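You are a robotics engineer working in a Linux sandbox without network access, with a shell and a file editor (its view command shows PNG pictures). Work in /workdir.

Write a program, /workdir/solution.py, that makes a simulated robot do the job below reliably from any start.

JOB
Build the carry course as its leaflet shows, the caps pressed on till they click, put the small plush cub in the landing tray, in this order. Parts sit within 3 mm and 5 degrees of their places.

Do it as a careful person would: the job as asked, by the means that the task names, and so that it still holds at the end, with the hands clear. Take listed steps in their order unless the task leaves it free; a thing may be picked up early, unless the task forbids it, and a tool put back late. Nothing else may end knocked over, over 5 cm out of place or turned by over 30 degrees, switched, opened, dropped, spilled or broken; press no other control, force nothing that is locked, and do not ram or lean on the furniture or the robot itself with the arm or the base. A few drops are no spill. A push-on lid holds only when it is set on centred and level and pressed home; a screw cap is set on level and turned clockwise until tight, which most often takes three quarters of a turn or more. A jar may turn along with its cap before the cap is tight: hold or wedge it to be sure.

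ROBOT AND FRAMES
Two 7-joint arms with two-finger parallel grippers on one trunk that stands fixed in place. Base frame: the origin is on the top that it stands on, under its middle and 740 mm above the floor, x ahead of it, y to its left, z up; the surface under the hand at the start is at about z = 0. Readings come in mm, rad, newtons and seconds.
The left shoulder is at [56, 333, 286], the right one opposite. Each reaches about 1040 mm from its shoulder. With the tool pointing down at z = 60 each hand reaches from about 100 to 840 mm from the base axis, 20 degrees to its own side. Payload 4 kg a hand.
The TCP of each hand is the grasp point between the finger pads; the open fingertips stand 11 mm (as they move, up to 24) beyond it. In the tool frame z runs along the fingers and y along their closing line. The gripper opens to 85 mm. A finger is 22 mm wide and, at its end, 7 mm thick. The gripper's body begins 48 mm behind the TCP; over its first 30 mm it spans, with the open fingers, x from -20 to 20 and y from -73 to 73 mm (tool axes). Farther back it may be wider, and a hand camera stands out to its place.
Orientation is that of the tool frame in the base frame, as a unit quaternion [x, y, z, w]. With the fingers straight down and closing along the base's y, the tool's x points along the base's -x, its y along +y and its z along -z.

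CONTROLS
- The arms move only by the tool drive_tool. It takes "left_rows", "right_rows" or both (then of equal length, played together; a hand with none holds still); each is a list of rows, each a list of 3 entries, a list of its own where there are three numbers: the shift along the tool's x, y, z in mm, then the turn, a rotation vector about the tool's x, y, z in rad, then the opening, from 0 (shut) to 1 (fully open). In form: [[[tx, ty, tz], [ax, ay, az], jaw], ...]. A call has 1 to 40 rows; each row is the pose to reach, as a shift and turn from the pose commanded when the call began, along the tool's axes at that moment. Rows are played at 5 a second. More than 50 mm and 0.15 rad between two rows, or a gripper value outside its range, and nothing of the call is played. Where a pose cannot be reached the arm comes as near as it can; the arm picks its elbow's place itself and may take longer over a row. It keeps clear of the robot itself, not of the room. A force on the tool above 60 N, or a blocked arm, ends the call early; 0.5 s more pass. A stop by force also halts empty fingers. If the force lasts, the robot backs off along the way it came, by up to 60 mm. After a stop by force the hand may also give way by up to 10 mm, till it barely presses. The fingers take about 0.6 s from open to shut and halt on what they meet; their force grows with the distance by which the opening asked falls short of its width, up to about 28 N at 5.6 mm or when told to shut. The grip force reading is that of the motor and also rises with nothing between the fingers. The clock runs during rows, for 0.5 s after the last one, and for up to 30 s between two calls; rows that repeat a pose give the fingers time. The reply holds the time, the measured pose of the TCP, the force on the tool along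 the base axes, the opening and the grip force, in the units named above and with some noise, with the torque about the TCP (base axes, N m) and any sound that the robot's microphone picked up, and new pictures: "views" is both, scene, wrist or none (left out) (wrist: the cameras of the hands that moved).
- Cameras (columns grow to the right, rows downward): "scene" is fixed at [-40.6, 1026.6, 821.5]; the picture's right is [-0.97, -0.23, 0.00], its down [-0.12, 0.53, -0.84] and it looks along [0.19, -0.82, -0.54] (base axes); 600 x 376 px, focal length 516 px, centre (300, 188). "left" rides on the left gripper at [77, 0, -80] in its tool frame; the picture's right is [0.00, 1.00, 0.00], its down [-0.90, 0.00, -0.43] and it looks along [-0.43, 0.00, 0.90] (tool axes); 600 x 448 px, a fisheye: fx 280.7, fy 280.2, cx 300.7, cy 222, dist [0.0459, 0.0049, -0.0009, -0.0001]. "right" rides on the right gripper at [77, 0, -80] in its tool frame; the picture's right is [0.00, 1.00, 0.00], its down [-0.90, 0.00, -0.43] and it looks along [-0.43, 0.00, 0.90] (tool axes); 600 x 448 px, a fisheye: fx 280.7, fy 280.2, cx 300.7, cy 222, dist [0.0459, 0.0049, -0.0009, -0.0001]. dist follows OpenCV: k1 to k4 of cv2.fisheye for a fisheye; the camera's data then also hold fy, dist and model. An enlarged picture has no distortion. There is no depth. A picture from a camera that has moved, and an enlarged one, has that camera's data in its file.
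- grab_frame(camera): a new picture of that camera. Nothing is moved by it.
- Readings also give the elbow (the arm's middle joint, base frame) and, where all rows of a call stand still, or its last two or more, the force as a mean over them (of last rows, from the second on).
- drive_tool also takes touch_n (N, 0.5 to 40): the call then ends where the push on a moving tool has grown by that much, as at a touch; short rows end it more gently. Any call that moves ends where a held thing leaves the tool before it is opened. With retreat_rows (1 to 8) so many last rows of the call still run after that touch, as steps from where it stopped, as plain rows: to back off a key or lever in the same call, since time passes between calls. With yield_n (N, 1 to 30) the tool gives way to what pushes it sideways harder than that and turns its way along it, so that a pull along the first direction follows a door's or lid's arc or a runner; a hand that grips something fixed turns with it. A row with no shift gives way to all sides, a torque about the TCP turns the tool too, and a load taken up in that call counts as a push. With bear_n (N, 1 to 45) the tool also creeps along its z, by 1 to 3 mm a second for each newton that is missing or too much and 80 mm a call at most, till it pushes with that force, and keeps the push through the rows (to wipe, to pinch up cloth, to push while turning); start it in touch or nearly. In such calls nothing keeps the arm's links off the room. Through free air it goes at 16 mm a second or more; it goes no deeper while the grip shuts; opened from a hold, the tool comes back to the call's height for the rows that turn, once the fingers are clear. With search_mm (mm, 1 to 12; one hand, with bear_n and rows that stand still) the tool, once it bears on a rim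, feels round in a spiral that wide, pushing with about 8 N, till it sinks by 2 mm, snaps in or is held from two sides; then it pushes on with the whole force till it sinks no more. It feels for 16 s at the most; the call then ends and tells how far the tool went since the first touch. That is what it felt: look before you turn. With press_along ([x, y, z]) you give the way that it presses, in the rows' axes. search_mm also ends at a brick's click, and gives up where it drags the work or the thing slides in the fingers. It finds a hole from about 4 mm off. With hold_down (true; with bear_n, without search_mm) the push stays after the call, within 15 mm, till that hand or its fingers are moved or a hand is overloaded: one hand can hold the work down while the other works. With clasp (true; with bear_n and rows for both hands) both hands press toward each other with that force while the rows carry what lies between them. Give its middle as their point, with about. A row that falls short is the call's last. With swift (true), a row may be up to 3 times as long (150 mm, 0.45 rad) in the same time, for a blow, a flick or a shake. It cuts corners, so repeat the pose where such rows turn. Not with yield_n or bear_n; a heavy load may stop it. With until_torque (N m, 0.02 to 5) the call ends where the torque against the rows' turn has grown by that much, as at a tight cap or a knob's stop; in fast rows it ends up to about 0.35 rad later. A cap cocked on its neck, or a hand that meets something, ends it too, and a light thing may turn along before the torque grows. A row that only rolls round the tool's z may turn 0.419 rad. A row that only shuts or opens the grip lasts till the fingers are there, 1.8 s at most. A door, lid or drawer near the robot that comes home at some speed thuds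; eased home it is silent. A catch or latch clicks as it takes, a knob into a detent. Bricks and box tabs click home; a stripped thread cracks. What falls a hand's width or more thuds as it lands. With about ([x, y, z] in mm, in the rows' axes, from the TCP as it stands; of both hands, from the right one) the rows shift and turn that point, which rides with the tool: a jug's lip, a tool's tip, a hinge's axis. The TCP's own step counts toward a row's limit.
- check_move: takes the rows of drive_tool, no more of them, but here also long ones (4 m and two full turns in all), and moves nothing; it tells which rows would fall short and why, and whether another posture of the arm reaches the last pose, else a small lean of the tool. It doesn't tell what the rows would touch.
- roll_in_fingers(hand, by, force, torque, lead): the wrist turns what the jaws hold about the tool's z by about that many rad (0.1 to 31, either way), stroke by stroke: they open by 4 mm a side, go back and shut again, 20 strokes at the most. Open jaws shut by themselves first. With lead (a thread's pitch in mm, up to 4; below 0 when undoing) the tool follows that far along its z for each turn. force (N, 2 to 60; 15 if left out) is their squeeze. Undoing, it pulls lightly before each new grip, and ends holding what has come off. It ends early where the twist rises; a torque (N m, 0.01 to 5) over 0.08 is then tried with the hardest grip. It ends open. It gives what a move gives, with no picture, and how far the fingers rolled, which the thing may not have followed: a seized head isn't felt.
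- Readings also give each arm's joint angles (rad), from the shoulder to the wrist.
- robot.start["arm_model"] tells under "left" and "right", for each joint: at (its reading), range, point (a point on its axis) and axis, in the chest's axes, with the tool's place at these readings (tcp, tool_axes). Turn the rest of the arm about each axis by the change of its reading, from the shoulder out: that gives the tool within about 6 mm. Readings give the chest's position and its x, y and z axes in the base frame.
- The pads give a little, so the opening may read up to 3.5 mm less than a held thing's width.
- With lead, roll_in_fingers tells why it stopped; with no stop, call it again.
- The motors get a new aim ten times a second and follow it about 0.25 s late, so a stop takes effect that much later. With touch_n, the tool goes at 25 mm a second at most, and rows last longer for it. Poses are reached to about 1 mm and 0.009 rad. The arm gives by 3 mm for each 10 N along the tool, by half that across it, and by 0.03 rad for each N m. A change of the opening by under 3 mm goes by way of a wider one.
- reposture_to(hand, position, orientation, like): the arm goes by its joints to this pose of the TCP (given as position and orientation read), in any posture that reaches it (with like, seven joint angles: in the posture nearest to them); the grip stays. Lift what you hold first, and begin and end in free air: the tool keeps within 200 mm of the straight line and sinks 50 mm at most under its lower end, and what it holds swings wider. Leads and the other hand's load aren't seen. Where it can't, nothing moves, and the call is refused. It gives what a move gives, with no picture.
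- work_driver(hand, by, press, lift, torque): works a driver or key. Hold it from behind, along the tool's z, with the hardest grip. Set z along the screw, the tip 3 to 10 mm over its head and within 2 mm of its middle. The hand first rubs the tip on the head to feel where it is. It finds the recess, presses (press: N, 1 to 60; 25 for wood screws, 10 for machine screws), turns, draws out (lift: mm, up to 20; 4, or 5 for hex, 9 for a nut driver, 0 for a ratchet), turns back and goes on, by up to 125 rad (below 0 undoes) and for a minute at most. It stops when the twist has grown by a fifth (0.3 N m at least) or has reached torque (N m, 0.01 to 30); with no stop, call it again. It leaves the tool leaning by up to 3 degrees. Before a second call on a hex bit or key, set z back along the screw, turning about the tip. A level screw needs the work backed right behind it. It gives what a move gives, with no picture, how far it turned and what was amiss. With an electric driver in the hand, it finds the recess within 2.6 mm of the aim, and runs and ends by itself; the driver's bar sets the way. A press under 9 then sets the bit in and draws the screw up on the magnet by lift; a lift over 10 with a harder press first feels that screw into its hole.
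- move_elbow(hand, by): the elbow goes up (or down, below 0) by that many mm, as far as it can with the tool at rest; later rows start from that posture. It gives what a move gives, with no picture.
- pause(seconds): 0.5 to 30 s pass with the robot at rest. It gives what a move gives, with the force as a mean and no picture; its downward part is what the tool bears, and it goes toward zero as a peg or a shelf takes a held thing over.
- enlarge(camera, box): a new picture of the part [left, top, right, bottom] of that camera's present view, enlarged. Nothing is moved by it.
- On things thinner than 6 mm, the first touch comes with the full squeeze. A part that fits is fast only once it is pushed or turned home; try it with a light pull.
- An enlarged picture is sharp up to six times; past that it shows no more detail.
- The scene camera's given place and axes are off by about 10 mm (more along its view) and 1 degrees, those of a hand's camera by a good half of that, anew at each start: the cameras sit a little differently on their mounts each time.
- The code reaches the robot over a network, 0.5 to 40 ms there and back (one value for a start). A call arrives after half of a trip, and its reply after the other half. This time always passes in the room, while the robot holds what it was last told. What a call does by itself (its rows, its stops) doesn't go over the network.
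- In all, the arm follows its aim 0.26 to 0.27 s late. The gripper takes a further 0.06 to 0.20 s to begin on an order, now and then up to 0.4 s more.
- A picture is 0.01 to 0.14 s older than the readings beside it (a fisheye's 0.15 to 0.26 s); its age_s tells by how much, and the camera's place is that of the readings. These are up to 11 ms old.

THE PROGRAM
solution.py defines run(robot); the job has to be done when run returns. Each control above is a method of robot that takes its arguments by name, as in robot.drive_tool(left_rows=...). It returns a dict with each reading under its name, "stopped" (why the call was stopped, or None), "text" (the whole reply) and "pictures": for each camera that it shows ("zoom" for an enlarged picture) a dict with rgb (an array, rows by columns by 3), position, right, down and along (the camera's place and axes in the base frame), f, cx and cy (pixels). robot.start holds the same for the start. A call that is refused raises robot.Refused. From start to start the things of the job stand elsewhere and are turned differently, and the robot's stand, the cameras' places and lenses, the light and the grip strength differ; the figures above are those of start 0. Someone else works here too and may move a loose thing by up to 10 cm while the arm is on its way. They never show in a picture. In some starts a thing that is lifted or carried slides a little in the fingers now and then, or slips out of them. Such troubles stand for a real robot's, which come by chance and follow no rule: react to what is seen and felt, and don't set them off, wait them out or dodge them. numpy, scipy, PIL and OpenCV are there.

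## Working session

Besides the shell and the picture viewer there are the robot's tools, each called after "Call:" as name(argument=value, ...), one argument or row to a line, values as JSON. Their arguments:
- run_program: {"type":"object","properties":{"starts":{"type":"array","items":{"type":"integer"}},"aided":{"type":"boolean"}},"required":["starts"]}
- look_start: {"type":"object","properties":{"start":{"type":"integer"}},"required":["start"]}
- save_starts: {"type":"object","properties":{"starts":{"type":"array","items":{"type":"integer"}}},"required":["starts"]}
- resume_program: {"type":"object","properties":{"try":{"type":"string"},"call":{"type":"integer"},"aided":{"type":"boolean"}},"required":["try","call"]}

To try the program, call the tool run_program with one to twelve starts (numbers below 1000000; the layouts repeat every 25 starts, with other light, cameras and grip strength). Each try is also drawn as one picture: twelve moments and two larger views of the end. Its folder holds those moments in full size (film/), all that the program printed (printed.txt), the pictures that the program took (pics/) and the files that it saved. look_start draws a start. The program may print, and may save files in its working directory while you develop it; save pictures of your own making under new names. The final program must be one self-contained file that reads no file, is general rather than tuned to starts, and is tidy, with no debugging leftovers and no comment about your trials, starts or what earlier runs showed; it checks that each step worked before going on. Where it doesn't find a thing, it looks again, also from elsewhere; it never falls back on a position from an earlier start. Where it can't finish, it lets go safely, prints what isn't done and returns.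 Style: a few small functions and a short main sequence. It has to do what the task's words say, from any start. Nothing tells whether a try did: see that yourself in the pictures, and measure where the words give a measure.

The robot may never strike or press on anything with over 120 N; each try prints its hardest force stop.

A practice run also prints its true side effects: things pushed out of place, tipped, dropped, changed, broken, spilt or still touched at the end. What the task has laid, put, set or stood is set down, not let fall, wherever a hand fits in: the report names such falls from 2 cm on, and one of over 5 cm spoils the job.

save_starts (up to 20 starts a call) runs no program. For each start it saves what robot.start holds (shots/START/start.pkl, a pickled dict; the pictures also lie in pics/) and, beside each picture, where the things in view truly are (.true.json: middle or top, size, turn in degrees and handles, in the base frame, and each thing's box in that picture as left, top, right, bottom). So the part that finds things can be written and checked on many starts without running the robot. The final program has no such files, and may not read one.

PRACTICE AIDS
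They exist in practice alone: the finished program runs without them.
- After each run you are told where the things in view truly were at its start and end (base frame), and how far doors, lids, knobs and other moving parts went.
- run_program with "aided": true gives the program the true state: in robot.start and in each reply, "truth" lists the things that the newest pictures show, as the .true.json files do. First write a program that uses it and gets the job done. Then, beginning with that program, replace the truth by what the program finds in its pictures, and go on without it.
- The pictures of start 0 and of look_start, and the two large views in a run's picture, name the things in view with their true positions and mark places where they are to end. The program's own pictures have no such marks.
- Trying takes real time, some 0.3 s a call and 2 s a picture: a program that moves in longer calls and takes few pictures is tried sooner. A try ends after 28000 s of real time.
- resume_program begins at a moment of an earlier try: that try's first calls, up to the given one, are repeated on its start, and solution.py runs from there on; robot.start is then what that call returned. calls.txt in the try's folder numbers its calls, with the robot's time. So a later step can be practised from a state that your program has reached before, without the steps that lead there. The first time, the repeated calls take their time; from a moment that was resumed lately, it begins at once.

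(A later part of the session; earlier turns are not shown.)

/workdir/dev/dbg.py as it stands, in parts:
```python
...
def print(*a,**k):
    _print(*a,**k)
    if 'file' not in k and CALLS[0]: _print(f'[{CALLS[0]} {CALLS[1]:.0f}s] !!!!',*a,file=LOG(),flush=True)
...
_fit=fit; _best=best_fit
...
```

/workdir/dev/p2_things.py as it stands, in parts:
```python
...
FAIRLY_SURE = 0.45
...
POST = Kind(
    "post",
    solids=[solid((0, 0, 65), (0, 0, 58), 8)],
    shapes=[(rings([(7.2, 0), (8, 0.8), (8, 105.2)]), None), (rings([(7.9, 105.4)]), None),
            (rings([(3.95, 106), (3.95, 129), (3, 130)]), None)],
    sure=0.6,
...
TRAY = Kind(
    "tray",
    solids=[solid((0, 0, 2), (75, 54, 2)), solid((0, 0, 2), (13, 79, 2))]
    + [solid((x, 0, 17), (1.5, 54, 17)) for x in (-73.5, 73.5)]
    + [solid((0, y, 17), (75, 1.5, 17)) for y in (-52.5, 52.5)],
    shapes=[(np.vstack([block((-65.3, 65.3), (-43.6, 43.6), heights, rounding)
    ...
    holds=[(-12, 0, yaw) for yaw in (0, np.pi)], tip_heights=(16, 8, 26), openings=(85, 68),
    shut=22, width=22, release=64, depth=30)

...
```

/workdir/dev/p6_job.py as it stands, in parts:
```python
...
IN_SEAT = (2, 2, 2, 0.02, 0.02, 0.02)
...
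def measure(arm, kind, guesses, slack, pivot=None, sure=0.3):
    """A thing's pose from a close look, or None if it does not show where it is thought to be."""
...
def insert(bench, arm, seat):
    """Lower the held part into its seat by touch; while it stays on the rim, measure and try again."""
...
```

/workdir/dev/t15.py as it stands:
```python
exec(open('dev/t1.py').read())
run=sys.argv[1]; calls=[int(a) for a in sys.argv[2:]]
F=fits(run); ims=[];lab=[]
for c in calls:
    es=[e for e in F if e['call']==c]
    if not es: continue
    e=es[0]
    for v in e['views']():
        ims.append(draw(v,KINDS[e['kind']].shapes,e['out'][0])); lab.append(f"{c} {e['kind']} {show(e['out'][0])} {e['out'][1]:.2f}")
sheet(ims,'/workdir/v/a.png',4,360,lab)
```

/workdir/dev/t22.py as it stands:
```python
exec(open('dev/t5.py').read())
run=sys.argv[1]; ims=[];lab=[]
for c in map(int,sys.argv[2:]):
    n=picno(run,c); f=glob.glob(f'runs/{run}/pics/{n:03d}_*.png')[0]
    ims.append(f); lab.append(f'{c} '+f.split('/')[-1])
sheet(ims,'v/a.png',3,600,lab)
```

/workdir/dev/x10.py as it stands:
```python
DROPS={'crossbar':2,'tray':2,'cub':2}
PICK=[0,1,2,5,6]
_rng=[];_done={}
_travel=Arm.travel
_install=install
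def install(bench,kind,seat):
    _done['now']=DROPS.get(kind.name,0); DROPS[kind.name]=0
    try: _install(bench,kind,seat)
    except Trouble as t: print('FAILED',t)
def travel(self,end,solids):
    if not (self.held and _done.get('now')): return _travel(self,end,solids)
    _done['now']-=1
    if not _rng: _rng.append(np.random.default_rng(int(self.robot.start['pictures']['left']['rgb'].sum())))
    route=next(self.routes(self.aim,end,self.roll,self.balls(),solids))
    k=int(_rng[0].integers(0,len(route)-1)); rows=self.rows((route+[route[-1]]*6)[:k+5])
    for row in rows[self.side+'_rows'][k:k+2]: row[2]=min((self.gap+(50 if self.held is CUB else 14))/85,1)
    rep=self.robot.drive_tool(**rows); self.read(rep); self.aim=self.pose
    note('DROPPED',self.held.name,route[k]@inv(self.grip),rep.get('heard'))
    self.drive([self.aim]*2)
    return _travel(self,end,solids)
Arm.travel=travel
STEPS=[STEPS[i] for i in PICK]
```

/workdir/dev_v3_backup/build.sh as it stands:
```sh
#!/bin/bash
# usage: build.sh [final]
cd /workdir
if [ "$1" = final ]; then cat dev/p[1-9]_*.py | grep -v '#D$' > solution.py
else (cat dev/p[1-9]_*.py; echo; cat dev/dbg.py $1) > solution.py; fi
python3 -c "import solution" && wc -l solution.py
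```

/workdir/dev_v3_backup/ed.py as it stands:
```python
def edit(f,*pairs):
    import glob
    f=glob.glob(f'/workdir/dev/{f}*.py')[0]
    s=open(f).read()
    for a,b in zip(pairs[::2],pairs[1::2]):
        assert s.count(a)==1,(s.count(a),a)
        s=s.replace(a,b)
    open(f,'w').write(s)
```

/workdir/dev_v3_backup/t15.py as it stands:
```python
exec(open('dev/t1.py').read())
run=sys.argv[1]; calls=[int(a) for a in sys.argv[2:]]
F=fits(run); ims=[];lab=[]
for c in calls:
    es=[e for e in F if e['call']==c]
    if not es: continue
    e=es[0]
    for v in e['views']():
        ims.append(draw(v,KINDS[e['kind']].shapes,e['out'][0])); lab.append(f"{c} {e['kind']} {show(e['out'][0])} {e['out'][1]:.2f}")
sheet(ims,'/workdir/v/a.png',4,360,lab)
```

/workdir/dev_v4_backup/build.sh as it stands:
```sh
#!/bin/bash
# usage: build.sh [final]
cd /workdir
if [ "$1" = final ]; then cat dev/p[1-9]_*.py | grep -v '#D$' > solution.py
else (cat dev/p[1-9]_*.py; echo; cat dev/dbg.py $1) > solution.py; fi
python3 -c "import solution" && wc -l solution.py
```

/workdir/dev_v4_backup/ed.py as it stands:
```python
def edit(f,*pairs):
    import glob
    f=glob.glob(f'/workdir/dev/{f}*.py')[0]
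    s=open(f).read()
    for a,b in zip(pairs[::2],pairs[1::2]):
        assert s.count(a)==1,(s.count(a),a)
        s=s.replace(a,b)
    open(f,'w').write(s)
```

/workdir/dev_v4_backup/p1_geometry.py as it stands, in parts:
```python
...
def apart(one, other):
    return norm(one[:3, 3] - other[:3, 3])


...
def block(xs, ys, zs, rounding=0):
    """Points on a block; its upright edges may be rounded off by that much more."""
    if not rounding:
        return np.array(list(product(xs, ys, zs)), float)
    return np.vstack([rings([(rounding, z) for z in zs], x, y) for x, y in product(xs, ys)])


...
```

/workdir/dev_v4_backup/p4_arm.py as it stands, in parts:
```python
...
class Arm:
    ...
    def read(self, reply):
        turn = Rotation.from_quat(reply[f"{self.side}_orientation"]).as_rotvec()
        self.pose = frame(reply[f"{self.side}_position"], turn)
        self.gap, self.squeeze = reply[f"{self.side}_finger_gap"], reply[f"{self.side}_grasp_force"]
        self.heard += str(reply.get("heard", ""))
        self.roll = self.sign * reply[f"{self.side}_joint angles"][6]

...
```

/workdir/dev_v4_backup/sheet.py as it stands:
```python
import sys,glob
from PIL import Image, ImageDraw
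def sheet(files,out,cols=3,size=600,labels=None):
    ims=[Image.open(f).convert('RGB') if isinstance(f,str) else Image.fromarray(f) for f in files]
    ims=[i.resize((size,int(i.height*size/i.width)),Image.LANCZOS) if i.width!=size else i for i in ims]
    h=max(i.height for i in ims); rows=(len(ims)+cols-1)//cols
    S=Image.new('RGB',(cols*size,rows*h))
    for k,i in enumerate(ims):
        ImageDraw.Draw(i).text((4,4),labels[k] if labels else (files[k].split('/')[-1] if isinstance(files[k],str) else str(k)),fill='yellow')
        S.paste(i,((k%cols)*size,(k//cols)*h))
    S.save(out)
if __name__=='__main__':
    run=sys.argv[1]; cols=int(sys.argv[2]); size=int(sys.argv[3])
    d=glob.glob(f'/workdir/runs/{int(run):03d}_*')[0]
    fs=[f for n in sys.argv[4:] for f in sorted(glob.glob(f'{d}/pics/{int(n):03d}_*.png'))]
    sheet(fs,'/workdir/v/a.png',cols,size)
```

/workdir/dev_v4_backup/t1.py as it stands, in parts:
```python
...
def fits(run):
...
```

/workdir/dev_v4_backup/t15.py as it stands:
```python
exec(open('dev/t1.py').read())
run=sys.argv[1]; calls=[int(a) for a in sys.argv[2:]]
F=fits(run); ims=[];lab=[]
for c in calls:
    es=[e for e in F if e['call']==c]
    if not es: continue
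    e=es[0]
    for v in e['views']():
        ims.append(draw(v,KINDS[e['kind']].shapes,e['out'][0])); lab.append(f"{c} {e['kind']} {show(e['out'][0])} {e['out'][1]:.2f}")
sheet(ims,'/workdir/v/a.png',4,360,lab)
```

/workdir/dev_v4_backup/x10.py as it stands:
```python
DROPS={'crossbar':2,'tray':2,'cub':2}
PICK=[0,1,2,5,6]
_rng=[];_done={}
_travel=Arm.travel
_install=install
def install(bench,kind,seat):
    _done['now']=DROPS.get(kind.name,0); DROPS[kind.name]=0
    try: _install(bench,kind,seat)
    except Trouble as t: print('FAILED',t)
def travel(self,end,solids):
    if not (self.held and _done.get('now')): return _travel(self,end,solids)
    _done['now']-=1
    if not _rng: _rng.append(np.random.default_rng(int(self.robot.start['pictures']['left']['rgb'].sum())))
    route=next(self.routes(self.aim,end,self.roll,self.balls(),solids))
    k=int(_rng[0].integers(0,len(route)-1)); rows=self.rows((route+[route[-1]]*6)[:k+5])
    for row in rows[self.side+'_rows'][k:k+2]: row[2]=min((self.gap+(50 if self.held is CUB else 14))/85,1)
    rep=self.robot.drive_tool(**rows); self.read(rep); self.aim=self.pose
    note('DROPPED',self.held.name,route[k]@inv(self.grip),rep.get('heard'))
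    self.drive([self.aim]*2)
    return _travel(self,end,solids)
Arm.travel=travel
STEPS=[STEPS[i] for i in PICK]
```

```bash
cd /workdir; tail -26 runs/027_start153/log.txt | cut -c1-160; cat dev/x6.py; cs=$(grep grab_frame runs/027_start153/calls.txt | tail -3 | cut -d' ' -f1); python3 dev/t22.py 027_start153 $cs
```

```text
[121 178s]    drive left {'touch_n': 8} [225.8, 116.4, 142.6] F [0.0, -1.0, -0.3] gap 85.4  
[124 181s]    drive left {'touch_n': 6} [224.2, 110.0, 125.4] F [0.2, -1.1, 0.5] gap 85.4  
[126 186s]    drive left {'touch_n': 4} [224.8, 111.7, 56.6] F [-0.5, -0.3, 0.7] gap 85.4  
[127 188s] gripped (224.7,111.8,56.8 y102.0 t0.2) 20.0 3.9 -0.31
[128 189s] held 17.9 4.7
[128 189s] squeezed 18 17.9 4.7
[129 190s] held 14.0 8.0
[129 190s] squeezed 14 14.0 8.0
[130 191s] held 14.0 8.1
[132 193s] held 10.7 13.4
[132 193s] squeezed 10 10.7 13.4
[133 195s] held 8.7 21.2
[133 195s] squeezed 6 8.7 21.2
[134 196s] held 8.7 20.9
[136 198s] held 8.6 21.3
[138 201s] held 8.6 21.0
[139 204s]    drive left {'touch_n': 8} [220.5, -135.2, 118.4] F [-0.6, -0.5, 0.8] gap 8.6  
[139 204s] held 8.6 21.0
[140 205s]    drive left {'touch_n': 6} [221.5, -136.7, 107.4] F [-0.2, 0.1, -0.1] gap 8.6  
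[140 205s] held 8.6 20.9
[141 206s] held 8.6 20.3
[142 207s] held 8.6 21.1
[143 209s]    drive left {'touch_n': 7} [220.9, -138.0, 60.0] F [-0.1, 0.2, 1.4] gap 8.6  
[143 209s] held 8.6 21.1
[147 214s] seated (219.0,-123.0,20.0 y84.0 t0.0)
[147 214s] !!!! The course is built and the cub lies in the tray.
def run(robot):
    b=Bench(robot); a=b.go_to(*LOOKOUTS[0])
    v=a.look(); v.balance()
    cub=next(matches(v,CUB,16)); note(cub)
    def op(o):
        a.opening=o; r=a.drive([a.aim]*2); note(o,r['left_finger_gap'],r['left_grasp_force'],r['left_force'])
    for x,tip,gaps in ((-8,5,(60,50,44,38,32,26)),(-8,5,(32,)),(-8,5,(20,)),(-25,8,(60,50,44,38,32,26))):
        P=cub@backed(downward(x,0,tip+10,np.pi),14)
        a.travel(backed(P,85),[]); cub=next(matches(a.look(),CUB,16)); note(cub)
        P=cub@backed(downward(x,0,tip+10,np.pi),14)
        a.move(backed(P,60)); a.move(P,touch_n=4)
        for o in gaps: op(o)
        a.move(raised(P,40),10); a.look()
        a.move(level(x=-30)@raised(P,140),40); a.move(raised(P,60),40); a.look(); op(a.opening)
        a.move(raised(P,2),touch_n=7); op(66); a.move(backed(P,85),12); op(85)
    a.look()
```

View /workdir/v/a.png

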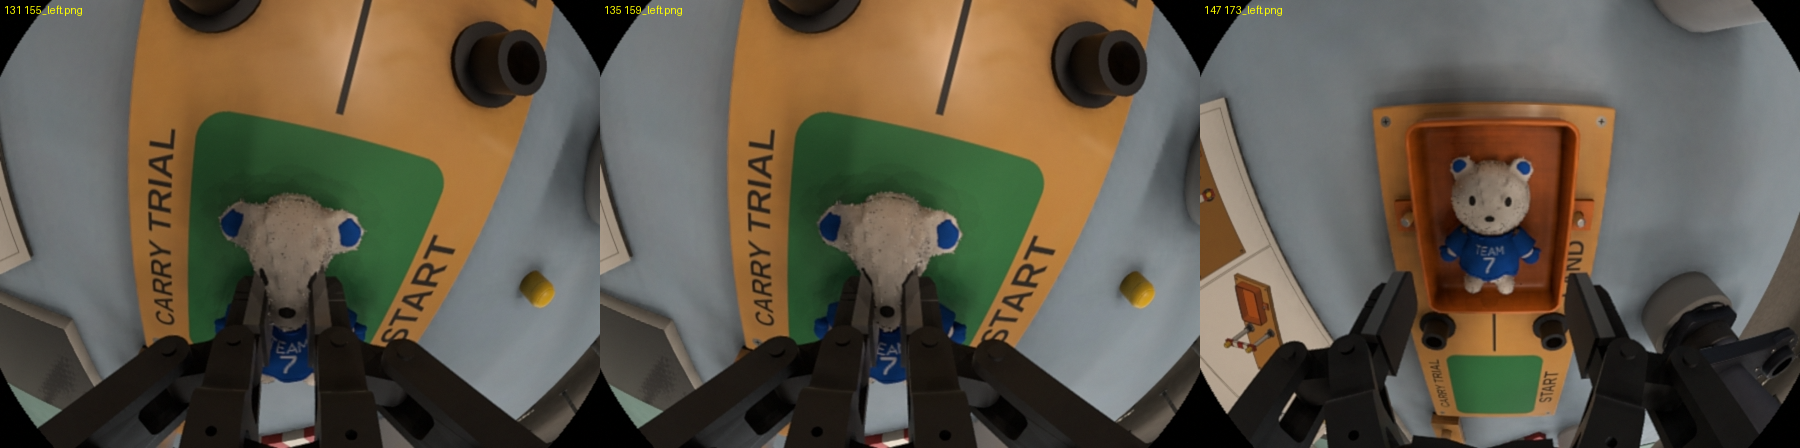

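```bash
cd /workdir; sed -i 's/shut=22, width=22, release=64/shut=14, width=16, release=64/' dev/p2_things.py; sed -i 's/,4,360,lab/,int(__import__("os").environ.get("C",4)),int(__import__("os").environ.get("S",360)),lab/' dev/t15.py; C=3 S=600 python3 dev/t15.py 026_start153 282 294 301
```

```text
(no output)
```

View /workdir/v/a.png

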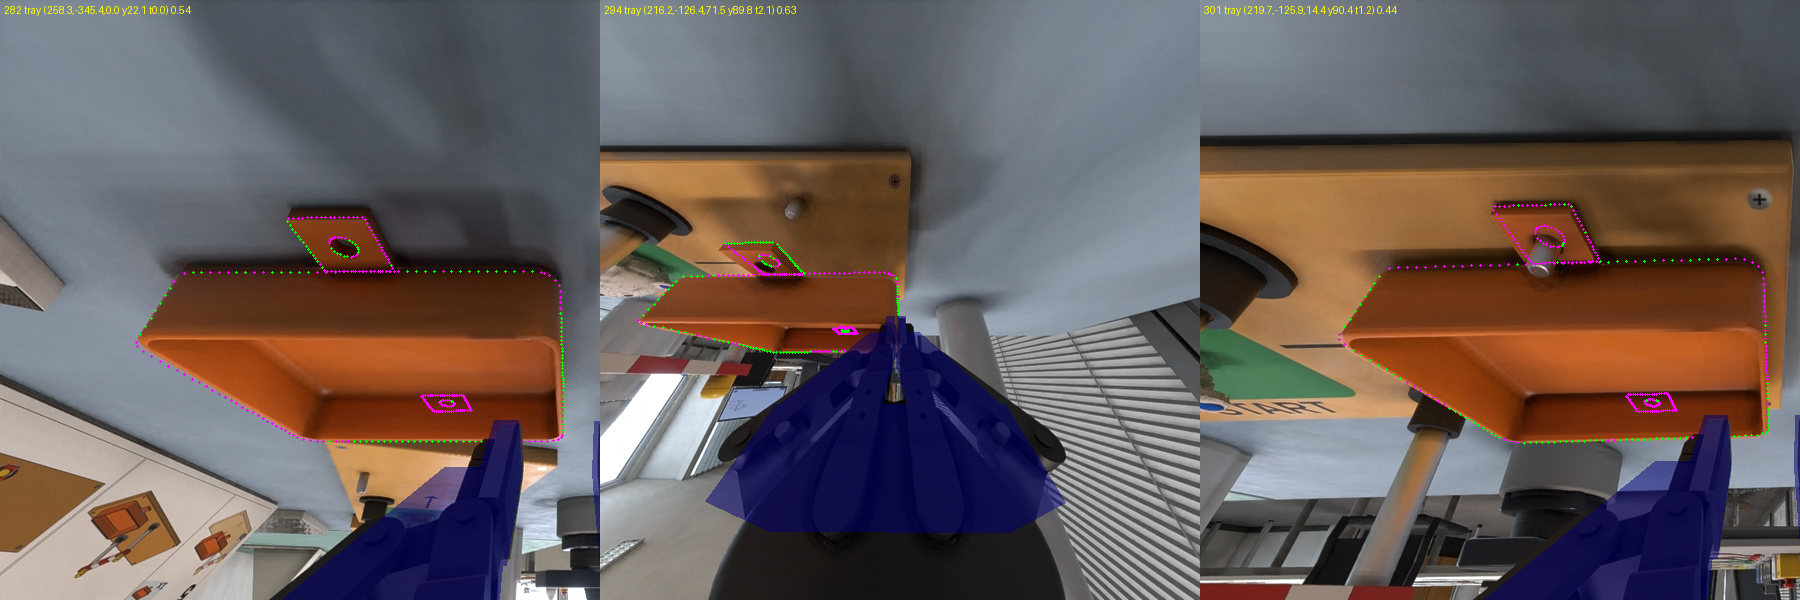

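```bash
cd /workdir; cat > dev/t24.py <<'E'
exec(open('dev/t1.py').read())
import copy,gc
T2=copy.copy(TRAY); T2.shapes=[TRAY.shapes[0]]+[(block((-13,13),(54*s,78.5*s),(0,4)),"orange") for s in(-1,1)]+TRAY.shapes[3:]
rows=[]
for d in sorted(glob.glob('runs/02[2367]*')):
  run=d.split('/')[-1]
  for e in fits(run):
    if e['kind']!='tray' or e['out'][1]<0.3: continue
    vs=e['views'](); g=e['out'][0]
    a=_fit(vs,TRAY,g,e['slack'],e['pivot'],4); b=_fit(vs,T2,g,e['slack'],e['pivot'],4)
    typ='held' if e['pivot'] is not None else 'seat' if e['slack'][0]==2 else 'loose' if e['slack'][2] else 'flat'+str(len(vs))
    rows.append((typ,a[1],b[1],apart(a[0],b[0]),a[0][2,3]-g[2,3]*0,b[0][2,3]))
  gc.collect()
for t in sorted({r[0] for r in rows}):
    R=np.array([r[1:] for r in rows if r[0]==t]); print(t,len(R),'old',np.sort(R[:,0])[[0,1,len(R)//2]],'new',np.sort(R[:,1])[[0,1,len(R)//2]],'moved',np.percentile(R[:,2],[50,100]),'z',np.median(R[:,3:],axis=0))
E
python3 dev/t24.py
```

```text
flat1 49 old [0.4  0.42 0.69] new [0.35 0.37 0.59] moved [0.1  0.85] z [0. 0.]
flat2 27 old [0.37 0.48 0.6 ] new [0.38 0.46 0.59] moved [0.11 0.41] z [0. 0.]
held 86 old [0.53 0.54 0.6 ] new [0.42 0.44 0.55] moved [0.82 2.22] z [40.92 40.57]
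loose 54 old [0.41 0.68 0.86] new [0.41 0.58 0.83] moved [0.35 1.27] z [2.62 2.26]
seat 15 old [0.53 0.53 0.59] new [0.5  0.5  0.62] moved [0.14 0.63] z [15.49 15.37]
```

```bash
cd /workdir; python3 - <<'E'
import sys; sys.path.insert(0,'dev')
from ed import edit
edit('p2_','FAIRLY_SURE = 0.45\n','LIKELY, FAIRLY_SURE = 0.3, 0.45     # shares of a thing\'s outline that are found in a picture\n',
'shows=0.65, sure=0.38, reach=24,','shows=0.65, reach=24,')
edit('p5_','if share < 0.3 or','if share < LIKELY or')
edit('p6_','pivot=None, sure=0.3):','pivot=None, sure=LIKELY):',
'''    found = measure(arm, kind, [seat], IN_SEAT, sure=kind.sure)
''','''    sure = POST.sure if kind is POST else LIKELY        # an empty socket looks a little like a post
    found = measure(arm, kind, [seat], IN_SEAT, sure=sure)
''')
E
sed -i "s/^DROPS=.*/DROPS={'crossbar':3,'tray':1,'cub':3}/" dev/x10.py; dev/build.sh dev/x10.py
```

```text
1344 solution.py
```

Call:
run_program(
  starts=[54,56,57,59,60,62],
)

```text
start 54: the program ran to its end; ended at 994 s after 665 calls; force stops 0; side effects: none; picture: runs/028_start54/film.png
truly, at the start (base frame, mm): hurdle post middle [400.0, 322.0, 69.0], turned -90.0 degrees; hurdle post middle [400.0, 258.0, 69.0], turned -90.0 degrees; striped crossbar middle [257.0, 326.0, 6.0], turned 88.0 degrees; landing tray middle [300.0, -400.0, 17.0], turned 81.0 degrees; post cap middle [449.0, 292.0, 11.0], turned -12.0 degrees; post cap middle [402.0, 386.0, 11.0], turned 167.0 degrees; small plush cub middle [320.0, 122.0, 36.0]; landing tray top [300.0, -400.0, 4.0], turned 81.0 degrees; course leaflet middle [612.0, -20.0, 133.0], turned -88.0 degrees; black lab book middle [630.0, 340.0, 7.0], turned -87.0 degrees
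truly, at the end (base frame, mm): hurdle post middle [262.0, 0.0, 81.0], turned -60.0 degrees; hurdle post middle [378.0, 0.0, 81.0], turned -60.0 degrees; striped crossbar middle [319.0, 0.0, 127.0], turned -90.0 degrees; landing tray middle [319.0, -125.0, 33.0], turned 90.0 degrees; post cap middle [449.0, 292.0, 11.0], turned -12.0 degrees; post cap middle [402.0, 386.0, 11.0], turned 167.0 degrees; small plush cub middle [317.0, -118.0, 40.0]; landing tray top [319.0, -125.0, 20.0], turned 90.0 degrees
the crossbar is not in the fingers; trying again
the crossbar is not in the fingers; trying again
the crossbar is not in the fingers; trying again
the tray is not in the fingers; trying again
the cub is not in the fingers; trying again
the cub is not in the fingers; trying again
the cub is no longer where it was; trying again
the cub is no longer where it was; trying again
the cub is no longer where it was; trying again
the cub is no longer where it was; trying again
the cub is no longer where it was; trying again
the cub is no longer where it was; trying again
the cub is no longer where it was; trying again
the cub is no longer where it was; trying again
the cub is no longer where it was; trying again
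the cub is no longer where it was; trying again
the cub is no longer where it was; trying again
the cub is no longer where it was; trying again
the cub is no longer where it was; trying again
FAILED the cub could not be put in its place
The course is built and the cub lies in the tray.

start 56: the program ran to its end; ended at 1182 s after 740 calls; force stops 0; side effects: none; picture: runs/028_start56/film.png
truly, at the start (base frame, mm): hurdle post middle [400.0, 322.0, 69.0], turned -90.0 degrees; hurdle post middle [400.0, 258.0, 69.0], turned -90.0 degrees; striped crossbar middle [230.0, 329.0, 6.0], turned -174.0 degrees; landing tray middle [282.0, -354.0, 17.0], turned -170.0 degrees; post cap middle [324.0, 256.0, 11.0], turned 72.0 degrees; post cap middle [361.0, 401.0, 11.0], turned -53.0 degrees; small plush cub middle [320.0, 122.0, 36.0]; landing tray top [282.0, -354.0, 4.0], turned -170.0 degrees; course leaflet middle [578.0, -33.0, 133.0], turned -97.0 degrees; black lab book middle [630.0, 340.0, 7.0], turned -87.0 degrees
truly, at the end (base frame, mm): hurdle post middle [262.0, 0.0, 81.0], turned -91.0 degrees; hurdle post middle [378.0, 0.0, 81.0], turned -70.0 degrees; striped crossbar middle [320.0, 0.0, 127.0], turned -90.0 degrees; landing tray middle [322.0, -129.0, 43.0], turned 93.0 degrees; post cap middle [324.0, 256.0, 11.0], turned 72.0 degrees; post cap middle [361.0, 401.0, 11.0], turned -53.0 degrees; small plush cub middle [320.0, -120.0, 50.0]; landing tray top [321.0, -129.0, 30.0], turned 93.0 degrees
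the crossbar is not in the fingers; trying again
the crossbar is not in the fingers; trying again
the crossbar is not in the fingers; trying again
the tray is not in the fingers; trying again
the cub is not in the fingers; trying again
the cub is not in the fingers; trying again
the cub is no longer where it was; trying again
the cub is no longer where it was; trying again
the cub is no longer where it was; trying again
the cub is no longer where it was; trying again
the cub is no longer where it was; trying again
the cub is no longer where it was; trying again
the cub is no longer where it was; trying again
the cub is no longer where it was; trying again
the cub is not in the fingers; trying again
the cub is not in the fingers; trying again
the cub is not in the fingers; trying again
The course is built and the cub lies in the tray.

start 57: the program ran to its end; ended at 801 s after 525 calls; force stops 0; side effects: none; picture: runs/028_start57/film.png
truly, at the start (base frame, mm): hurdle post middle [400.0, 322.0, 69.0], turned -90.0 degrees; hurdle post middle [400.0, 258.0, 69.0], turned -90.0 degrees; striped crossbar middle [312.0, 361.0, 6.0], turned -10.0 degrees; landing tray middle [317.0, -364.0, 17.0], turned 70.0 degrees; post cap middle [450.0, 242.0, 11.0], turned -94.0 degrees; post cap middle [443.0, 97.0, 11.0], turned -65.0 degrees; small plush cub middle [320.0, 122.0, 36.0]; landing tray top [317.0, -364.0, 4.0], turned 70.0 degrees; black lab book middle [630.0, 340.0, 7.0], turned -87.0 degrees; course leaflet middle [638.0, -68.0, 133.0], turned -92.0 degrees
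truly, at the end (base frame, mm): hurdle post middle [262.0, 0.0, 81.0], turned -121.0 degrees; hurdle post middle [378.0, 0.0, 81.0], turned -61.0 degrees; striped crossbar middle [320.0, 0.0, 127.0], turned 90.0 degrees; landing tray middle [320.0, -125.0, 33.0], turned 90.0 degrees; post cap middle [450.0, 242.0, 11.0], turned -94.0 degrees; post cap middle [443.0, 97.0, 11.0], turned -65.0 degrees; small plush cub middle [318.0, -125.0, 40.0]; landing tray top [320.0, -125.0, 20.0], turned 90.0 degrees
the crossbar is not in the fingers; trying again
the crossbar is not in the fingers; trying again
the crossbar is not in the fingers; trying again
the tray is not in the fingers; trying again
the cub is not in the fingers; trying again
the fingers met something on their way to the cub; trying again
the cub is not in the fingers; trying again
the cub is not in the fingers; trying again
The course is built and the cub lies in the tray.

start 59: the program ran to its end; ended at 823 s after 541 calls; force stops 0; side effects: none; picture: runs/028_start59/film.png
truly, at the start (base frame, mm): hurdle post middle [300.0, 322.0, 69.0], turned -90.0 degrees; hurdle post middle [300.0, 258.0, 69.0], turned -90.0 degrees; striped crossbar middle [343.0, 286.0, 6.0], turned 174.0 degrees; landing tray middle [253.0, -417.0, 17.0], turned -17.0 degrees; post cap middle [390.0, 98.0, 11.0], turned -23.0 degrees; post cap middle [-21.0, 306.0, 11.0], turned -90.0 degrees; small plush cub middle [220.0, 122.0, 36.0]; landing tray top [253.0, -417.0, 4.0], turned -17.0 degrees; course leaflet middle [527.0, -64.0, 133.0], turned -90.0 degrees; black lab book middle [530.0, 340.0, 7.0], turned -87.0 degrees
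truly, at the end (base frame, mm): hurdle post middle [162.0, 0.0, 81.0], turned -120.0 degrees; hurdle post middle [278.0, 0.0, 81.0], turned -61.0 degrees; striped crossbar middle [220.0, 0.0, 127.0], turned -90.0 degrees; landing tray middle [220.0, -125.0, 33.0], turned -90.0 degrees; post cap middle [390.0, 98.0, 11.0], turned -23.0 degrees; post cap middle [-21.0, 306.0, 11.0], turned -90.0 degrees; small plush cub middle [217.0, -128.0, 40.0]; landing tray top [220.0, -125.0, 20.0], turned -90.0 degrees; white lab book middle [530.0, -450.0, 7.0], turned -94.0 degrees; black lab book middle [530.0, 340.0, 7.0], turned -87.0 degrees
the crossbar is not in the fingers; trying again
the crossbar is not in the fingers; trying again
the tray is not in the fingers; trying again
the cub is not in the fingers; trying again
the cub is not in the fingers; trying again
the cub is not in the fingers; trying again
The course is built and the cub lies in the tray.

start 60: the program ran to its end; ended at 745 s after 521 calls; force stops 0; side effects: none; picture: runs/028_start60/film.png
truly, at the start (base frame, mm): hurdle post middle [400.0, 322.0, 69.0], turned -90.0 degrees; hurdle post middle [400.0, 258.0, 69.0], turned -90.0 degrees; striped crossbar middle [135.0, 209.0, 6.0], turned -167.0 degrees; landing tray middle [358.0, -404.0, 17.0], turned -98.0 degrees; post cap middle [177.0, -11.0, 11.0], turned -143.0 degrees; post cap middle [483.0, 97.0, 11.0], turned -32.0 degrees; small plush cub middle [320.0, 122.0, 36.0]; landing tray top [358.0, -404.0, 4.0], turned -98.0 degrees; course leaflet middle [639.0, -51.0, 133.0], turned -98.0 degrees; black lab book middle [630.0, 340.0, 7.0], turned -87.0 degrees
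truly, at the end (base frame, mm): hurdle post middle [262.0, 0.0, 81.0], turned -120.0 degrees; hurdle post middle [378.0, 0.0, 81.0], turned -60.0 degrees; striped crossbar middle [320.0, 0.0, 127.0], turned 90.0 degrees; landing tray middle [320.0, -125.0, 33.0], turned -90.0 degrees; post cap middle [177.0, -11.0, 11.0], turned -143.0 degrees; post cap middle [483.0, 97.0, 11.0], turned -32.0 degrees; small plush cub middle [314.0, -111.0, 40.0]; landing tray top [320.0, -125.0, 20.0], turned -90.0 degrees
the crossbar is not in the fingers; trying again
the crossbar is not in the fingers; trying again
the crossbar is not in the fingers; trying again
the tray is not in the fingers; trying again
the tray is no longer where it was; trying again
the tray is not in the fingers; trying again
the cub is not in the fingers; trying again
the cub is not in the fingers; trying again
the cub is not in the fingers; trying again
The course is built and the cub lies in the tray.

start 62: the program ran to its end; ended at 882 s after 576 calls; force stops 0; side effects: none; picture: runs/028_start62/film.png
truly, at the start (base frame, mm): hurdle post middle [400.0, 322.0, 69.0], turned -90.0 degrees; hurdle post middle [400.0, 258.0, 69.0], turned -90.0 degrees; striped crossbar middle [210.0, 343.0, 6.0], turned 27.0 degrees; landing tray middle [351.0, -377.0, 17.0], turned 162.0 degrees; post cap middle [104.0, 143.0, 11.0], turned -42.0 degrees; post cap middle [440.0, 154.0, 11.0], turned -42.0 degrees; small plush cub middle [320.0, 122.0, 36.0]; landing tray top [351.0, -377.0, 4.0], turned 162.0 degrees; course leaflet middle [645.0, -45.0, 133.0], turned -92.0 degrees; black lab book middle [630.0, 340.0, 7.0], turned -87.0 degrees
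truly, at the end (base frame, mm): hurdle post middle [262.0, 0.0, 81.0], turned -120.0 degrees; hurdle post middle [378.0, 0.0, 81.0], turned -60.0 degrees; striped crossbar middle [320.0, 0.0, 127.0], turned -90.0 degrees; landing tray middle [319.0, -125.0, 33.0], turned 90.0 degrees; post cap middle [104.0, 143.0, 11.0], turned -42.0 degrees; post cap middle [440.0, 154.0, 11.0], turned -42.0 degrees; small plush cub middle [318.0, -131.0, 40.0]; landing tray top [319.0, -125.0, 20.0], turned 90.0 degrees
the crossbar is not in the fingers; trying again
the crossbar is not in the fingers; trying again
the crossbar is not in the fingers; trying again
the tray is not in the fingers; trying again
the cub is not in the fingers; trying again
the cub is not in the fingers; trying again
the right arm finds no clear way; trying again
The course is built and the cub lies in the tray.
```

```bash
cd /workdir; sed -n '/DROPPED tray/,$p' runs/028_start56/log.txt | grep -vE "sight (cap|book)|offers" | cut -c1-190 | head -120
```

```text
[323 448s] DROPPED tray (301.5,-172.0,93.5 y-61.2 t0.1) None
[324 449s] !!!! the tray is not in the fingers; trying again
[326 453s]    drive right {'touch_n': 15} [320.3, -197.3, 177.1] F [0.3, -0.1, 0.1] gap 14.1  
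[333 459s] sight tray (296.7,-196.0,16.0 y120.5 t0.0)
[333 459s] sight cub (318.0,126.0,16.0 y96.0 t0.0)
[335 462s]   first tray (320.3,-124.2,16.0 y-89.9 t0.0) (315.3,-132.1,16.2 y-89.3 t3.8) 0.07
[337 464s]   first tray (281.4,-352.7,0.0 y10.5 t0.0) (300.6,-346.9,-1.3 y29.0 t6.0) 0.13
[339 465s]   first tray (296.7,-196.0,16.0 y120.5 t0.0) (295.0,-197.7,16.1 y120.3 t1.5) 0.86
[343 468s] located tray (295.5,-197.2,17.2 y120.2 t1.0) 0.79 (295.3,-197.2,16.0 y120.1 t0.0) 0.76
[344 468s] chosen right 3.42 (332.2,-260.8,49.0 y-149.9 t0.0) (320.4,-197.7,49.0 y-179.9 t0.0) 26
[348 473s]    drive right {'touch_n': 8} [332.6, -262.4, 108.8] F [0.5, 0.1, -0.1] gap 25.9  
[350 474s] measure tray (295.3,-197.2,16.0 y120.1 t0.0) -> (295.0,-195.7,16.0 y120.3 t0.0) 0.63
[351 476s]    drive right {'touch_n': 6} [332.1, -258.8, 93.5] F [1.3, 0.4, 0.5] gap 25.9  
[352 478s]    drive right {'touch_n': 4} [333.0, -259.4, 49.0] F [0.1, -0.4, 0.2] gap 25.9  
[354 480s] measure tray (295.0,-195.7,16.0 y120.3 t0.0) -> (295.1,-195.3,16.0 y120.3 t0.0) 0.74
[355 481s] gripped (333.2,-259.3,49.2 y-149.7 t0.2) 2.7 29.8 0.95
[359 486s]    drive right {'touch_n': 8} [320.9, -196.8, 107.8] F [1.1, -0.5, -1.6] gap 2.7  
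[361 487s] measure tray (319.7,-123.2,74.9 y90.3 t0.3) -> (319.0,-122.6,75.0 y91.1 t0.8) 0.72
[362 488s]    drive right {'touch_n': 6} [321.1, -198.1, 108.2] F [-0.4, 0.7, -0.7] gap 2.7  
[363 490s]    drive right {'touch_n': 6} [321.2, -199.2, 72.5] F [-0.3, 0.6, -1.0] gap 2.7  
[363 490s] entry (321.2,-198.7,48.2 y179.3 t1.3) (321.2,-199.2,72.5 y179.3 t1.4)
[364 493s]    drive right {'touch_n': 6} [320.2, -198.7, 62.7] F [0.1, -0.7, 0.3] gap 3.2 row 10 (right hand): the force on the tool changed by as much as was  
[367 495s] measure tray (320.3,-124.9,48.2 y90.1 t0.1) -> (322.0,-124.8,33.3 y89.7 t1.3) 0.62
[368 497s]    drive right {'touch_n': 6} [321.8, -199.1, 86.4] F [0.5, 0.3, -0.7] gap 2.8  
[369 498s]    drive right {'touch_n': 6} [321.7, -199.2, 86.3] F [0.4, -0.6, -0.9] gap 2.8  
[372 501s] entry (320.9,-198.7,62.8 y179.6 t2.6) (320.1,-198.8,87.5 y179.3 t2.3)
[373 504s]    drive right {'touch_n': 6} [320.1, -198.9, 63.3] F [0.6, -0.3, -0.4] gap 2.8 row 13 (right hand): the force on the tool changed by as much as was  
[377 508s] measure tray (320.3,-124.2,16.0 y90.1 t0.0) -> (319.7,-124.3,15.8 y89.7 t1.1) 0.55
[377 508s] seated (319.7,-124.3,15.8 y89.7 t1.1)
[385 520s] sight cub (321.0,129.0,16.0 y96.0 t0.0)
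[385 520s] sight cub (321.0,129.0,16.0 y96.0 t0.0)
[386 520s] chosen left 10.23 (322.3,117.1,56.0 y-84.0 t0.0) (319.2,-112.8,60.0 y89.9 t0.0) 85
[390 529s]    drive left {'touch_n': 8} [322.2, 116.8, 141.1] F [0.1, -0.3, 0.4] gap 85.3  
[393 532s]    drive left {'touch_n': 6} [316.1, 114.0, 124.9] F [0.6, -0.9, 0.2] gap 85.3  
[394 536s]    drive left {'touch_n': 4} [316.1, 113.8, 57.3] F [-0.3, -0.3, 0.0] gap 85.3  
[395 539s] gripped (316.2,113.8,57.4 y-83.8 t0.1) 15.3 5.5 -0.08
[397 546s] DROPPED cub (344.8,-20.7,180.6 y-15.7 t0.0) None
[398 547s] !!!! the cub is not in the fingers; trying again
[401 551s]    drive left {'touch_n': 15} [329.5, -55.7, 273.3] F [-0.1, -0.6, -0.7] gap 28.2  
[409 564s] sight cub (309.0,-141.0,16.0 y54.0 t0.0)
[409 564s] sight cub (309.0,-141.0,16.0 y54.0 t0.0)
[414 576s] chosen left 32.0 (305.3,-146.1,68.4 y54.0 t24.0) (319.2,-131.1,72.4 y89.9 t24.0) 85
[419 583s]    drive left {'touch_n': 8} [325.4, -117.8, 146.3] F [-0.3, -0.2, 0.1] gap 85.1  
[422 586s]    drive left {'touch_n': 6} [321.9, -123.1, 132.0] F [-0.5, 1.6, -0.2] gap 85.1  
[423 590s]    drive left {'touch_n': 4} [305.2, -145.8, 68.2] F [0.0, -0.1, -0.3] gap 85.1  
[424 592s] gripped (305.4,-145.7,68.8 y54.0 t23.8) 14.2 2.7 0.15
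[426 596s] DROPPED cub (316.9,-129.4,73.7 y61.2 t0.2) None
[427 596s] !!!! the cub is not in the fingers; trying again
[430 601s]    drive left {'touch_n': 15} [319.7, -109.3, 175.0] F [-0.7, 0.2, 0.6] gap 28.1  
[438 613s] sight cub (309.0,-141.0,16.0 y72.0 t0.0)
[438 613s] sight cub (309.0,-141.0,16.0 y72.0 t0.0)
[438 613s] shove 9.13 (332.3,-215.5,76.6 y105.0 t17.2) (323.3,-181.7,76.6 y105.0 t17.2) False
[442 624s]    drive right {'touch_n': 8} [338.4, -232.8, 134.9] F [0.8, 0.1, 0.5] gap 0.1  
[444 625s] !!!! the cub is no longer where it was; trying again
[446 629s]    drive right {'touch_n': 15} [340.1, -246.2, 182.2] F [0.1, 0.2, 0.3] gap 13.9  
[461 658s] sight cub (309.0,-141.0,16.0 y72.0 t0.0)
[461 658s] sight cub (309.0,-141.0,16.0 y72.0 t0.0)
[461 658s] shove 9.13 (332.3,-215.5,76.6 y105.0 t17.2) (323.3,-181.7,76.6 y105.0 t17.2) False
[465 668s]    drive right {'touch_n': 8} [337.5, -232.8, 133.2] F [0.0, 0.2, 0.1] gap 0.0  
[467 670s] !!!! the cub is no longer where it was; trying again
[469 674s]    drive right {'touch_n': 15} [340.9, -246.0, 182.0] F [-0.5, 0.3, -0.2] gap 14.0  
[484 704s] sight cub (309.0,-141.0,16.0 y72.0 t0.0)
[484 704s] sight cub (309.0,-141.0,16.0 y72.0 t0.0)
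[484 704s] shove 9.13 (332.3,-215.5,76.6 y105.0 t17.2) (323.3,-181.7,76.6 y105.0 t17.2) False
[488 714s]    drive right {'touch_n': 8} [337.3, -233.3, 135.0] F [-0.3, -0.4, 0.5] gap 0.1  
[490 715s] !!!! the cub is no longer where it was; trying again
[492 719s]    drive right {'touch_n': 15} [341.5, -247.2, 182.1] F [0.1, 0.4, 1.2] gap 14.0  
[507 749s] sight cub (309.0,-141.0,16.0 y72.0 t0.0)
[507 749s] sight cub (309.0,-141.0,16.0 y72.0 t0.0)
[507 749s] shove 9.13 (332.3,-215.5,76.6 y105.0 t17.2) (323.3,-181.7,76.6 y105.0 t17.2) False
[511 760s]    drive right {'touch_n': 8} [337.1, -232.5, 132.8] F [0.7, -0.1, 0.0] gap 0.0  
[513 761s] !!!! the cub is no longer where it was; trying again
[515 765s]    drive right {'touch_n': 15} [340.0, -245.3, 181.7] F [0.8, -0.3, 0.9] gap 13.9  
[530 796s] sight cub (309.0,-141.0,16.0 y72.0 t0.0)
[530 796s] sight cub (309.0,-141.0,16.0 y72.0 t0.0)
[530 796s] shove 9.13 (332.3,-215.5,76.6 y105.0 t17.2) (323.3,-181.7,76.6 y105.0 t17.2) False
[534 806s]    drive right {'touch_n': 8} [337.4, -233.7, 133.8] F [-0.5, -0.2, 0.7] gap 0.1  
[536 807s] !!!! the cub is no longer where it was; trying again
[538 811s]    drive right {'touch_n': 15} [340.9, -247.3, 181.0] F [0.0, -0.4, -0.6] gap 14.2  
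[553 840s] sight cub (309.0,-141.0,16.0 y72.0 t0.0)
[553 840s] sight cub (309.0,-141.0,16.0 y72.0 t0.0)
[553 840s] shove 9.13 (332.3,-215.5,76.6 y105.0 t17.2) (323.3,-181.7,76.6 y105.0 t17.2) False
[557 850s]    drive right {'touch_n': 8} [337.5, -233.1, 132.8] F [-1.1, -0.1, 0.9] gap 0.1  
[559 851s] !!!! the cub is no longer where it was; trying again
[561 855s]    drive right {'touch_n': 15} [341.5, -247.5, 182.3] F [0.1, 0.8, -0.4] gap 14.1  
[576 884s] sight cub (309.0,-141.0,16.0 y72.0 t0.0)
[576 884s] sight cub (309.0,-141.0,16.0 y72.0 t0.0)
[576 884s] shove 9.13 (332.3,-215.5,76.6 y105.0 t17.2) (323.3,-181.7,76.6 y105.0 t17.2) False
[580 894s]    drive right {'touch_n': 8} [337.5, -232.9, 134.0] F [0.5, 0.7, 0.6] gap 0.0  
[582 895s] !!!! the cub is no longer where it was; trying again
[584 899s]    drive right {'touch_n': 15} [341.4, -246.8, 181.7] F [-0.5, -1.4, -0.6] gap 14.1  
[599 928s] sight cub (309.0,-141.0,16.0 y72.0 t0.0)
[599 928s] sight cub (309.0,-141.0,16.0 y72.0 t0.0)
[599 928s] shove 9.13 (332.3,-215.5,76.6 y105.0 t17.2) (323.3,-181.7,76.6 y105.0 t17.2) False
[603 937s]    drive right {'touch_n': 8} [336.9, -233.4, 134.4] F [-0.5, 0.7, -0.7] gap 0.2  
[605 938s] !!!! the cub is no longer where it was; trying again
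[607 943s]    drive right {'touch_n': 15} [341.9, -248.2, 181.6] F [0.1, 0.0, -0.5] gap 13.8  
[622 972s] sight cub (309.0,-141.0,16.0 y72.0 t0.0)
[622 972s] sight cub (309.0,-141.0,16.0 y72.0 t0.0)
[622 972s] shove 9.13 (332.3,-215.5,76.6 y105.0 t17.2) (323.3,-181.7,76.6 y105.0 t17.2) False
[626 981s]    drive right {'touch_n': 8} [336.5, -232.3, 135.2] F [0.1, 0.7, 0.4] gap 0.0  
[629 985s]    drive right {'touch_n': 6} [334.0, -222.3, 99.8] F [-1.4, 0.0, 0.1] gap 0.0  
[630 987s]    drive right {'touch_n': 4} [331.5, -215.9, 76.7] F [0.0, -0.3, -0.5] gap 0.0  
[631 992s]    drive right {'touch_n': 35} [323.3, -182.0, 76.3] F [-0.4, 0.1, -0.5] gap 0.0  
[646 1022s] sight cub (306.0,-138.0,16.0 y72.0 t0.0)
[646 1022s] sight cub (306.0,-138.0,16.0 y72.0 t0.0)
[647 1022s] chosen right 25.5 (302.3,-149.4,66.0 y-108.0 t0.0) (320.3,-136.2,70.0 y-89.9 t0.0) 85
[651 1030s]    drive right {'touch_n': 8} [300.2, -149.7, 150.5] F [-0.3, -0.4, 0.8] gap 85.1  
[654 1033s]    drive right {'touch_n': 6} [298.1, -146.1, 136.5] F [-0.3, 0.3, 0.3] gap 85.1  
[656 1038s]    drive right {'touch_n': 4} [298.6, -146.5, 65.2] F [0.4, 0.6, 0.0] gap 85.1  
[657 1039s] gripped (299.5,-146.8,65.7 y-108.0 t0.2) 14.7 1.9 0.32
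[658 1041s]    drive right {} [299.8, -146.7, 94.1] F [-0.1, 0.0, 0.0] gap 14.4 row 7 (right hand): the held thing left the tool; the commanded pose  
[658 1041s] !!!! the cub is not in the fingers; trying again
[660 1044s]    drive right {'touch_n': 15} [299.6, -147.1, 144.6] F [-0.1, 0.0, -0.2] gap 28.3  
[667 1053s] sight cub (303.0,-138.0,16.0 y72.0 t0.0)
[667 1053s] sight cub (303.0,-138.0,16.0 y72.0 t0.0)
[672 1066s] chosen left 21.48 (298.4,-152.2,57.8 y72.0 t12.0) (319.2,-139.7,61.8 y89.9 t12.0) 85
[676 1072s]    drive left {'touch_n': 8} [293.0, -168.9, 139.7] F [0.9, -0.7, -0.7] gap 85.2  
[679 1075s]    drive left {'touch_n': 6} [294.1, -163.7, 125.2] F [0.3, 0.0, 0.2] gap 85.2  
[680 1080s]    drive left {'touch_n': 4} [298.2, -148.9, 58.0] F [-0.4, 0.0, 0.6] gap 85.2  
```

```bash
cd /workdir; sed -n '/DROPPED cub/,$p' runs/028_start54/log.txt | grep -vE "sight (cap|book)|offers" | cut -c1-190 | head -44
```

```text
[411 589s] DROPPED cub (347.9,8.9,179.5 y3.1 t0.1) None
[412 590s] !!!! the cub is not in the fingers; trying again
[415 594s]    drive left {'touch_n': 15} [336.5, -28.7, 268.9] F [0.2, -0.6, -0.1] gap 27.5  
[441 645s] sight cub (222.0,150.0,0.0 y6.0 t0.0)
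[441 645s] sight cub (222.0,150.0,0.0 y6.0 t0.0)
[444 650s] chosen left 12.97 (213.0,149.0,41.8 y-174.0 t12.0) (320.4,-116.3,61.8 y90.0 t12.0) 85
[448 654s]    drive left {'touch_n': 8} [231.0, 154.2, 126.3] F [-1.0, 1.3, -0.4] gap 84.9  
[451 657s]    drive left {'touch_n': 6} [220.8, 151.1, 110.3] F [0.0, 0.0, 0.6] gap 84.9  
[453 662s]    drive left {'touch_n': 4} [206.8, 148.9, 41.6] F [-0.6, -0.1, -0.5] gap 84.9  
[454 664s] gripped (206.8,149.3,42.3 y180.0 t12.2) 14.8 7.8 0.7
[456 672s] DROPPED cub (320.4,-125.4,136.8 y-90.0 t0.0) None
[457 673s] !!!! the cub is not in the fingers; trying again
[460 677s]    drive left {'touch_n': 15} [320.0, -127.2, 166.3] F [0.1, 0.2, 0.6] gap 28.3  
[468 691s] sight cub (315.0,-123.0,16.0 y-90.0 t0.0)
[468 691s] sight cub (315.0,-123.0,16.0 y-90.0 t0.0)
[468 691s] shove 11.98 (354.2,-168.2,76.6 y135.0 t17.2) (340.1,-154.1,76.6 y135.0 t17.2) False
[476 709s]    drive left {'touch_n': 8} [342.7, -156.3, 132.5] F [0.0, 0.1, 0.1] gap 0.0  
[478 710s] !!!! the cub is no longer where it was; trying again
[481 715s]    drive left {'touch_n': 15} [332.3, -145.1, 182.6] F [1.5, -0.4, -1.2] gap 14.1  
[487 721s] sight cub (315.0,-123.0,16.0 y-90.0 t0.0)
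[487 721s] sight cub (315.0,-123.0,16.0 y-90.0 t0.0)
[487 721s] shove 11.98 (354.2,-168.2,76.6 y135.0 t17.2) (340.1,-154.1,76.6 y135.0 t17.2) False
[491 733s]    drive left {'touch_n': 8} [343.3, -156.9, 136.1] F [-0.4, 0.0, -0.4] gap 0.0  
[493 734s] !!!! the cub is no longer where it was; trying again
[496 739s]    drive left {'touch_n': 15} [331.8, -145.4, 182.4] F [-0.2, 0.6, -0.2] gap 14.0  
[502 745s] sight cub (315.0,-123.0,16.0 y-90.0 t0.0)
[502 745s] sight cub (315.0,-123.0,16.0 y-90.0 t0.0)
[502 745s] shove 11.98 (354.2,-168.2,76.6 y135.0 t17.2) (340.1,-154.1,76.6 y135.0 t17.2) False
[506 756s]    drive left {'touch_n': 8} [341.2, -158.6, 135.0] F [1.5, -0.2, 0.3] gap 0.1  
[508 757s] !!!! the cub is no longer where it was; trying again
[511 763s]    drive left {'touch_n': 15} [330.5, -146.6, 181.0] F [0.4, 0.0, -0.6] gap 14.2  
[517 769s] sight cub (315.0,-123.0,16.0 y-90.0 t0.0)
[517 769s] sight cub (315.0,-123.0,16.0 y-90.0 t0.0)
[517 769s] shove 11.98 (354.2,-168.2,76.6 y135.0 t17.2) (340.1,-154.1,76.6 y135.0 t17.2) False
[521 780s]    drive left {'touch_n': 8} [342.4, -156.6, 134.6] F [0.7, 0.0, -0.1] gap 0.0  
[523 781s] !!!! the cub is no longer where it was; trying again
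[526 786s]    drive left {'touch_n': 15} [331.4, -145.4, 183.3] F [0.3, 0.1, -0.4] gap 13.9  
[532 793s] sight cub (315.0,-123.0,16.0 y-90.0 t0.0)
[532 793s] sight cub (315.0,-123.0,16.0 y-90.0 t0.0)
[532 793s] shove 11.98 (354.2,-168.2,76.6 y135.0 t17.2) (340.1,-154.1,76.6 y135.0 t17.2) False
[536 805s]    drive left {'touch_n': 8} [340.2, -155.6, 134.0] F [1.3, 0.3, 0.5] gap 0.1  
[538 806s] !!!! the cub is no longer where it was; trying again
[541 811s]    drive left {'touch_n': 15} [331.1, -144.0, 181.6] F [0.3, 0.5, -0.4] gap 14.1  
[547 817s] sight cub (315.0,-123.0,16.0 y-90.0 t0.0)
```

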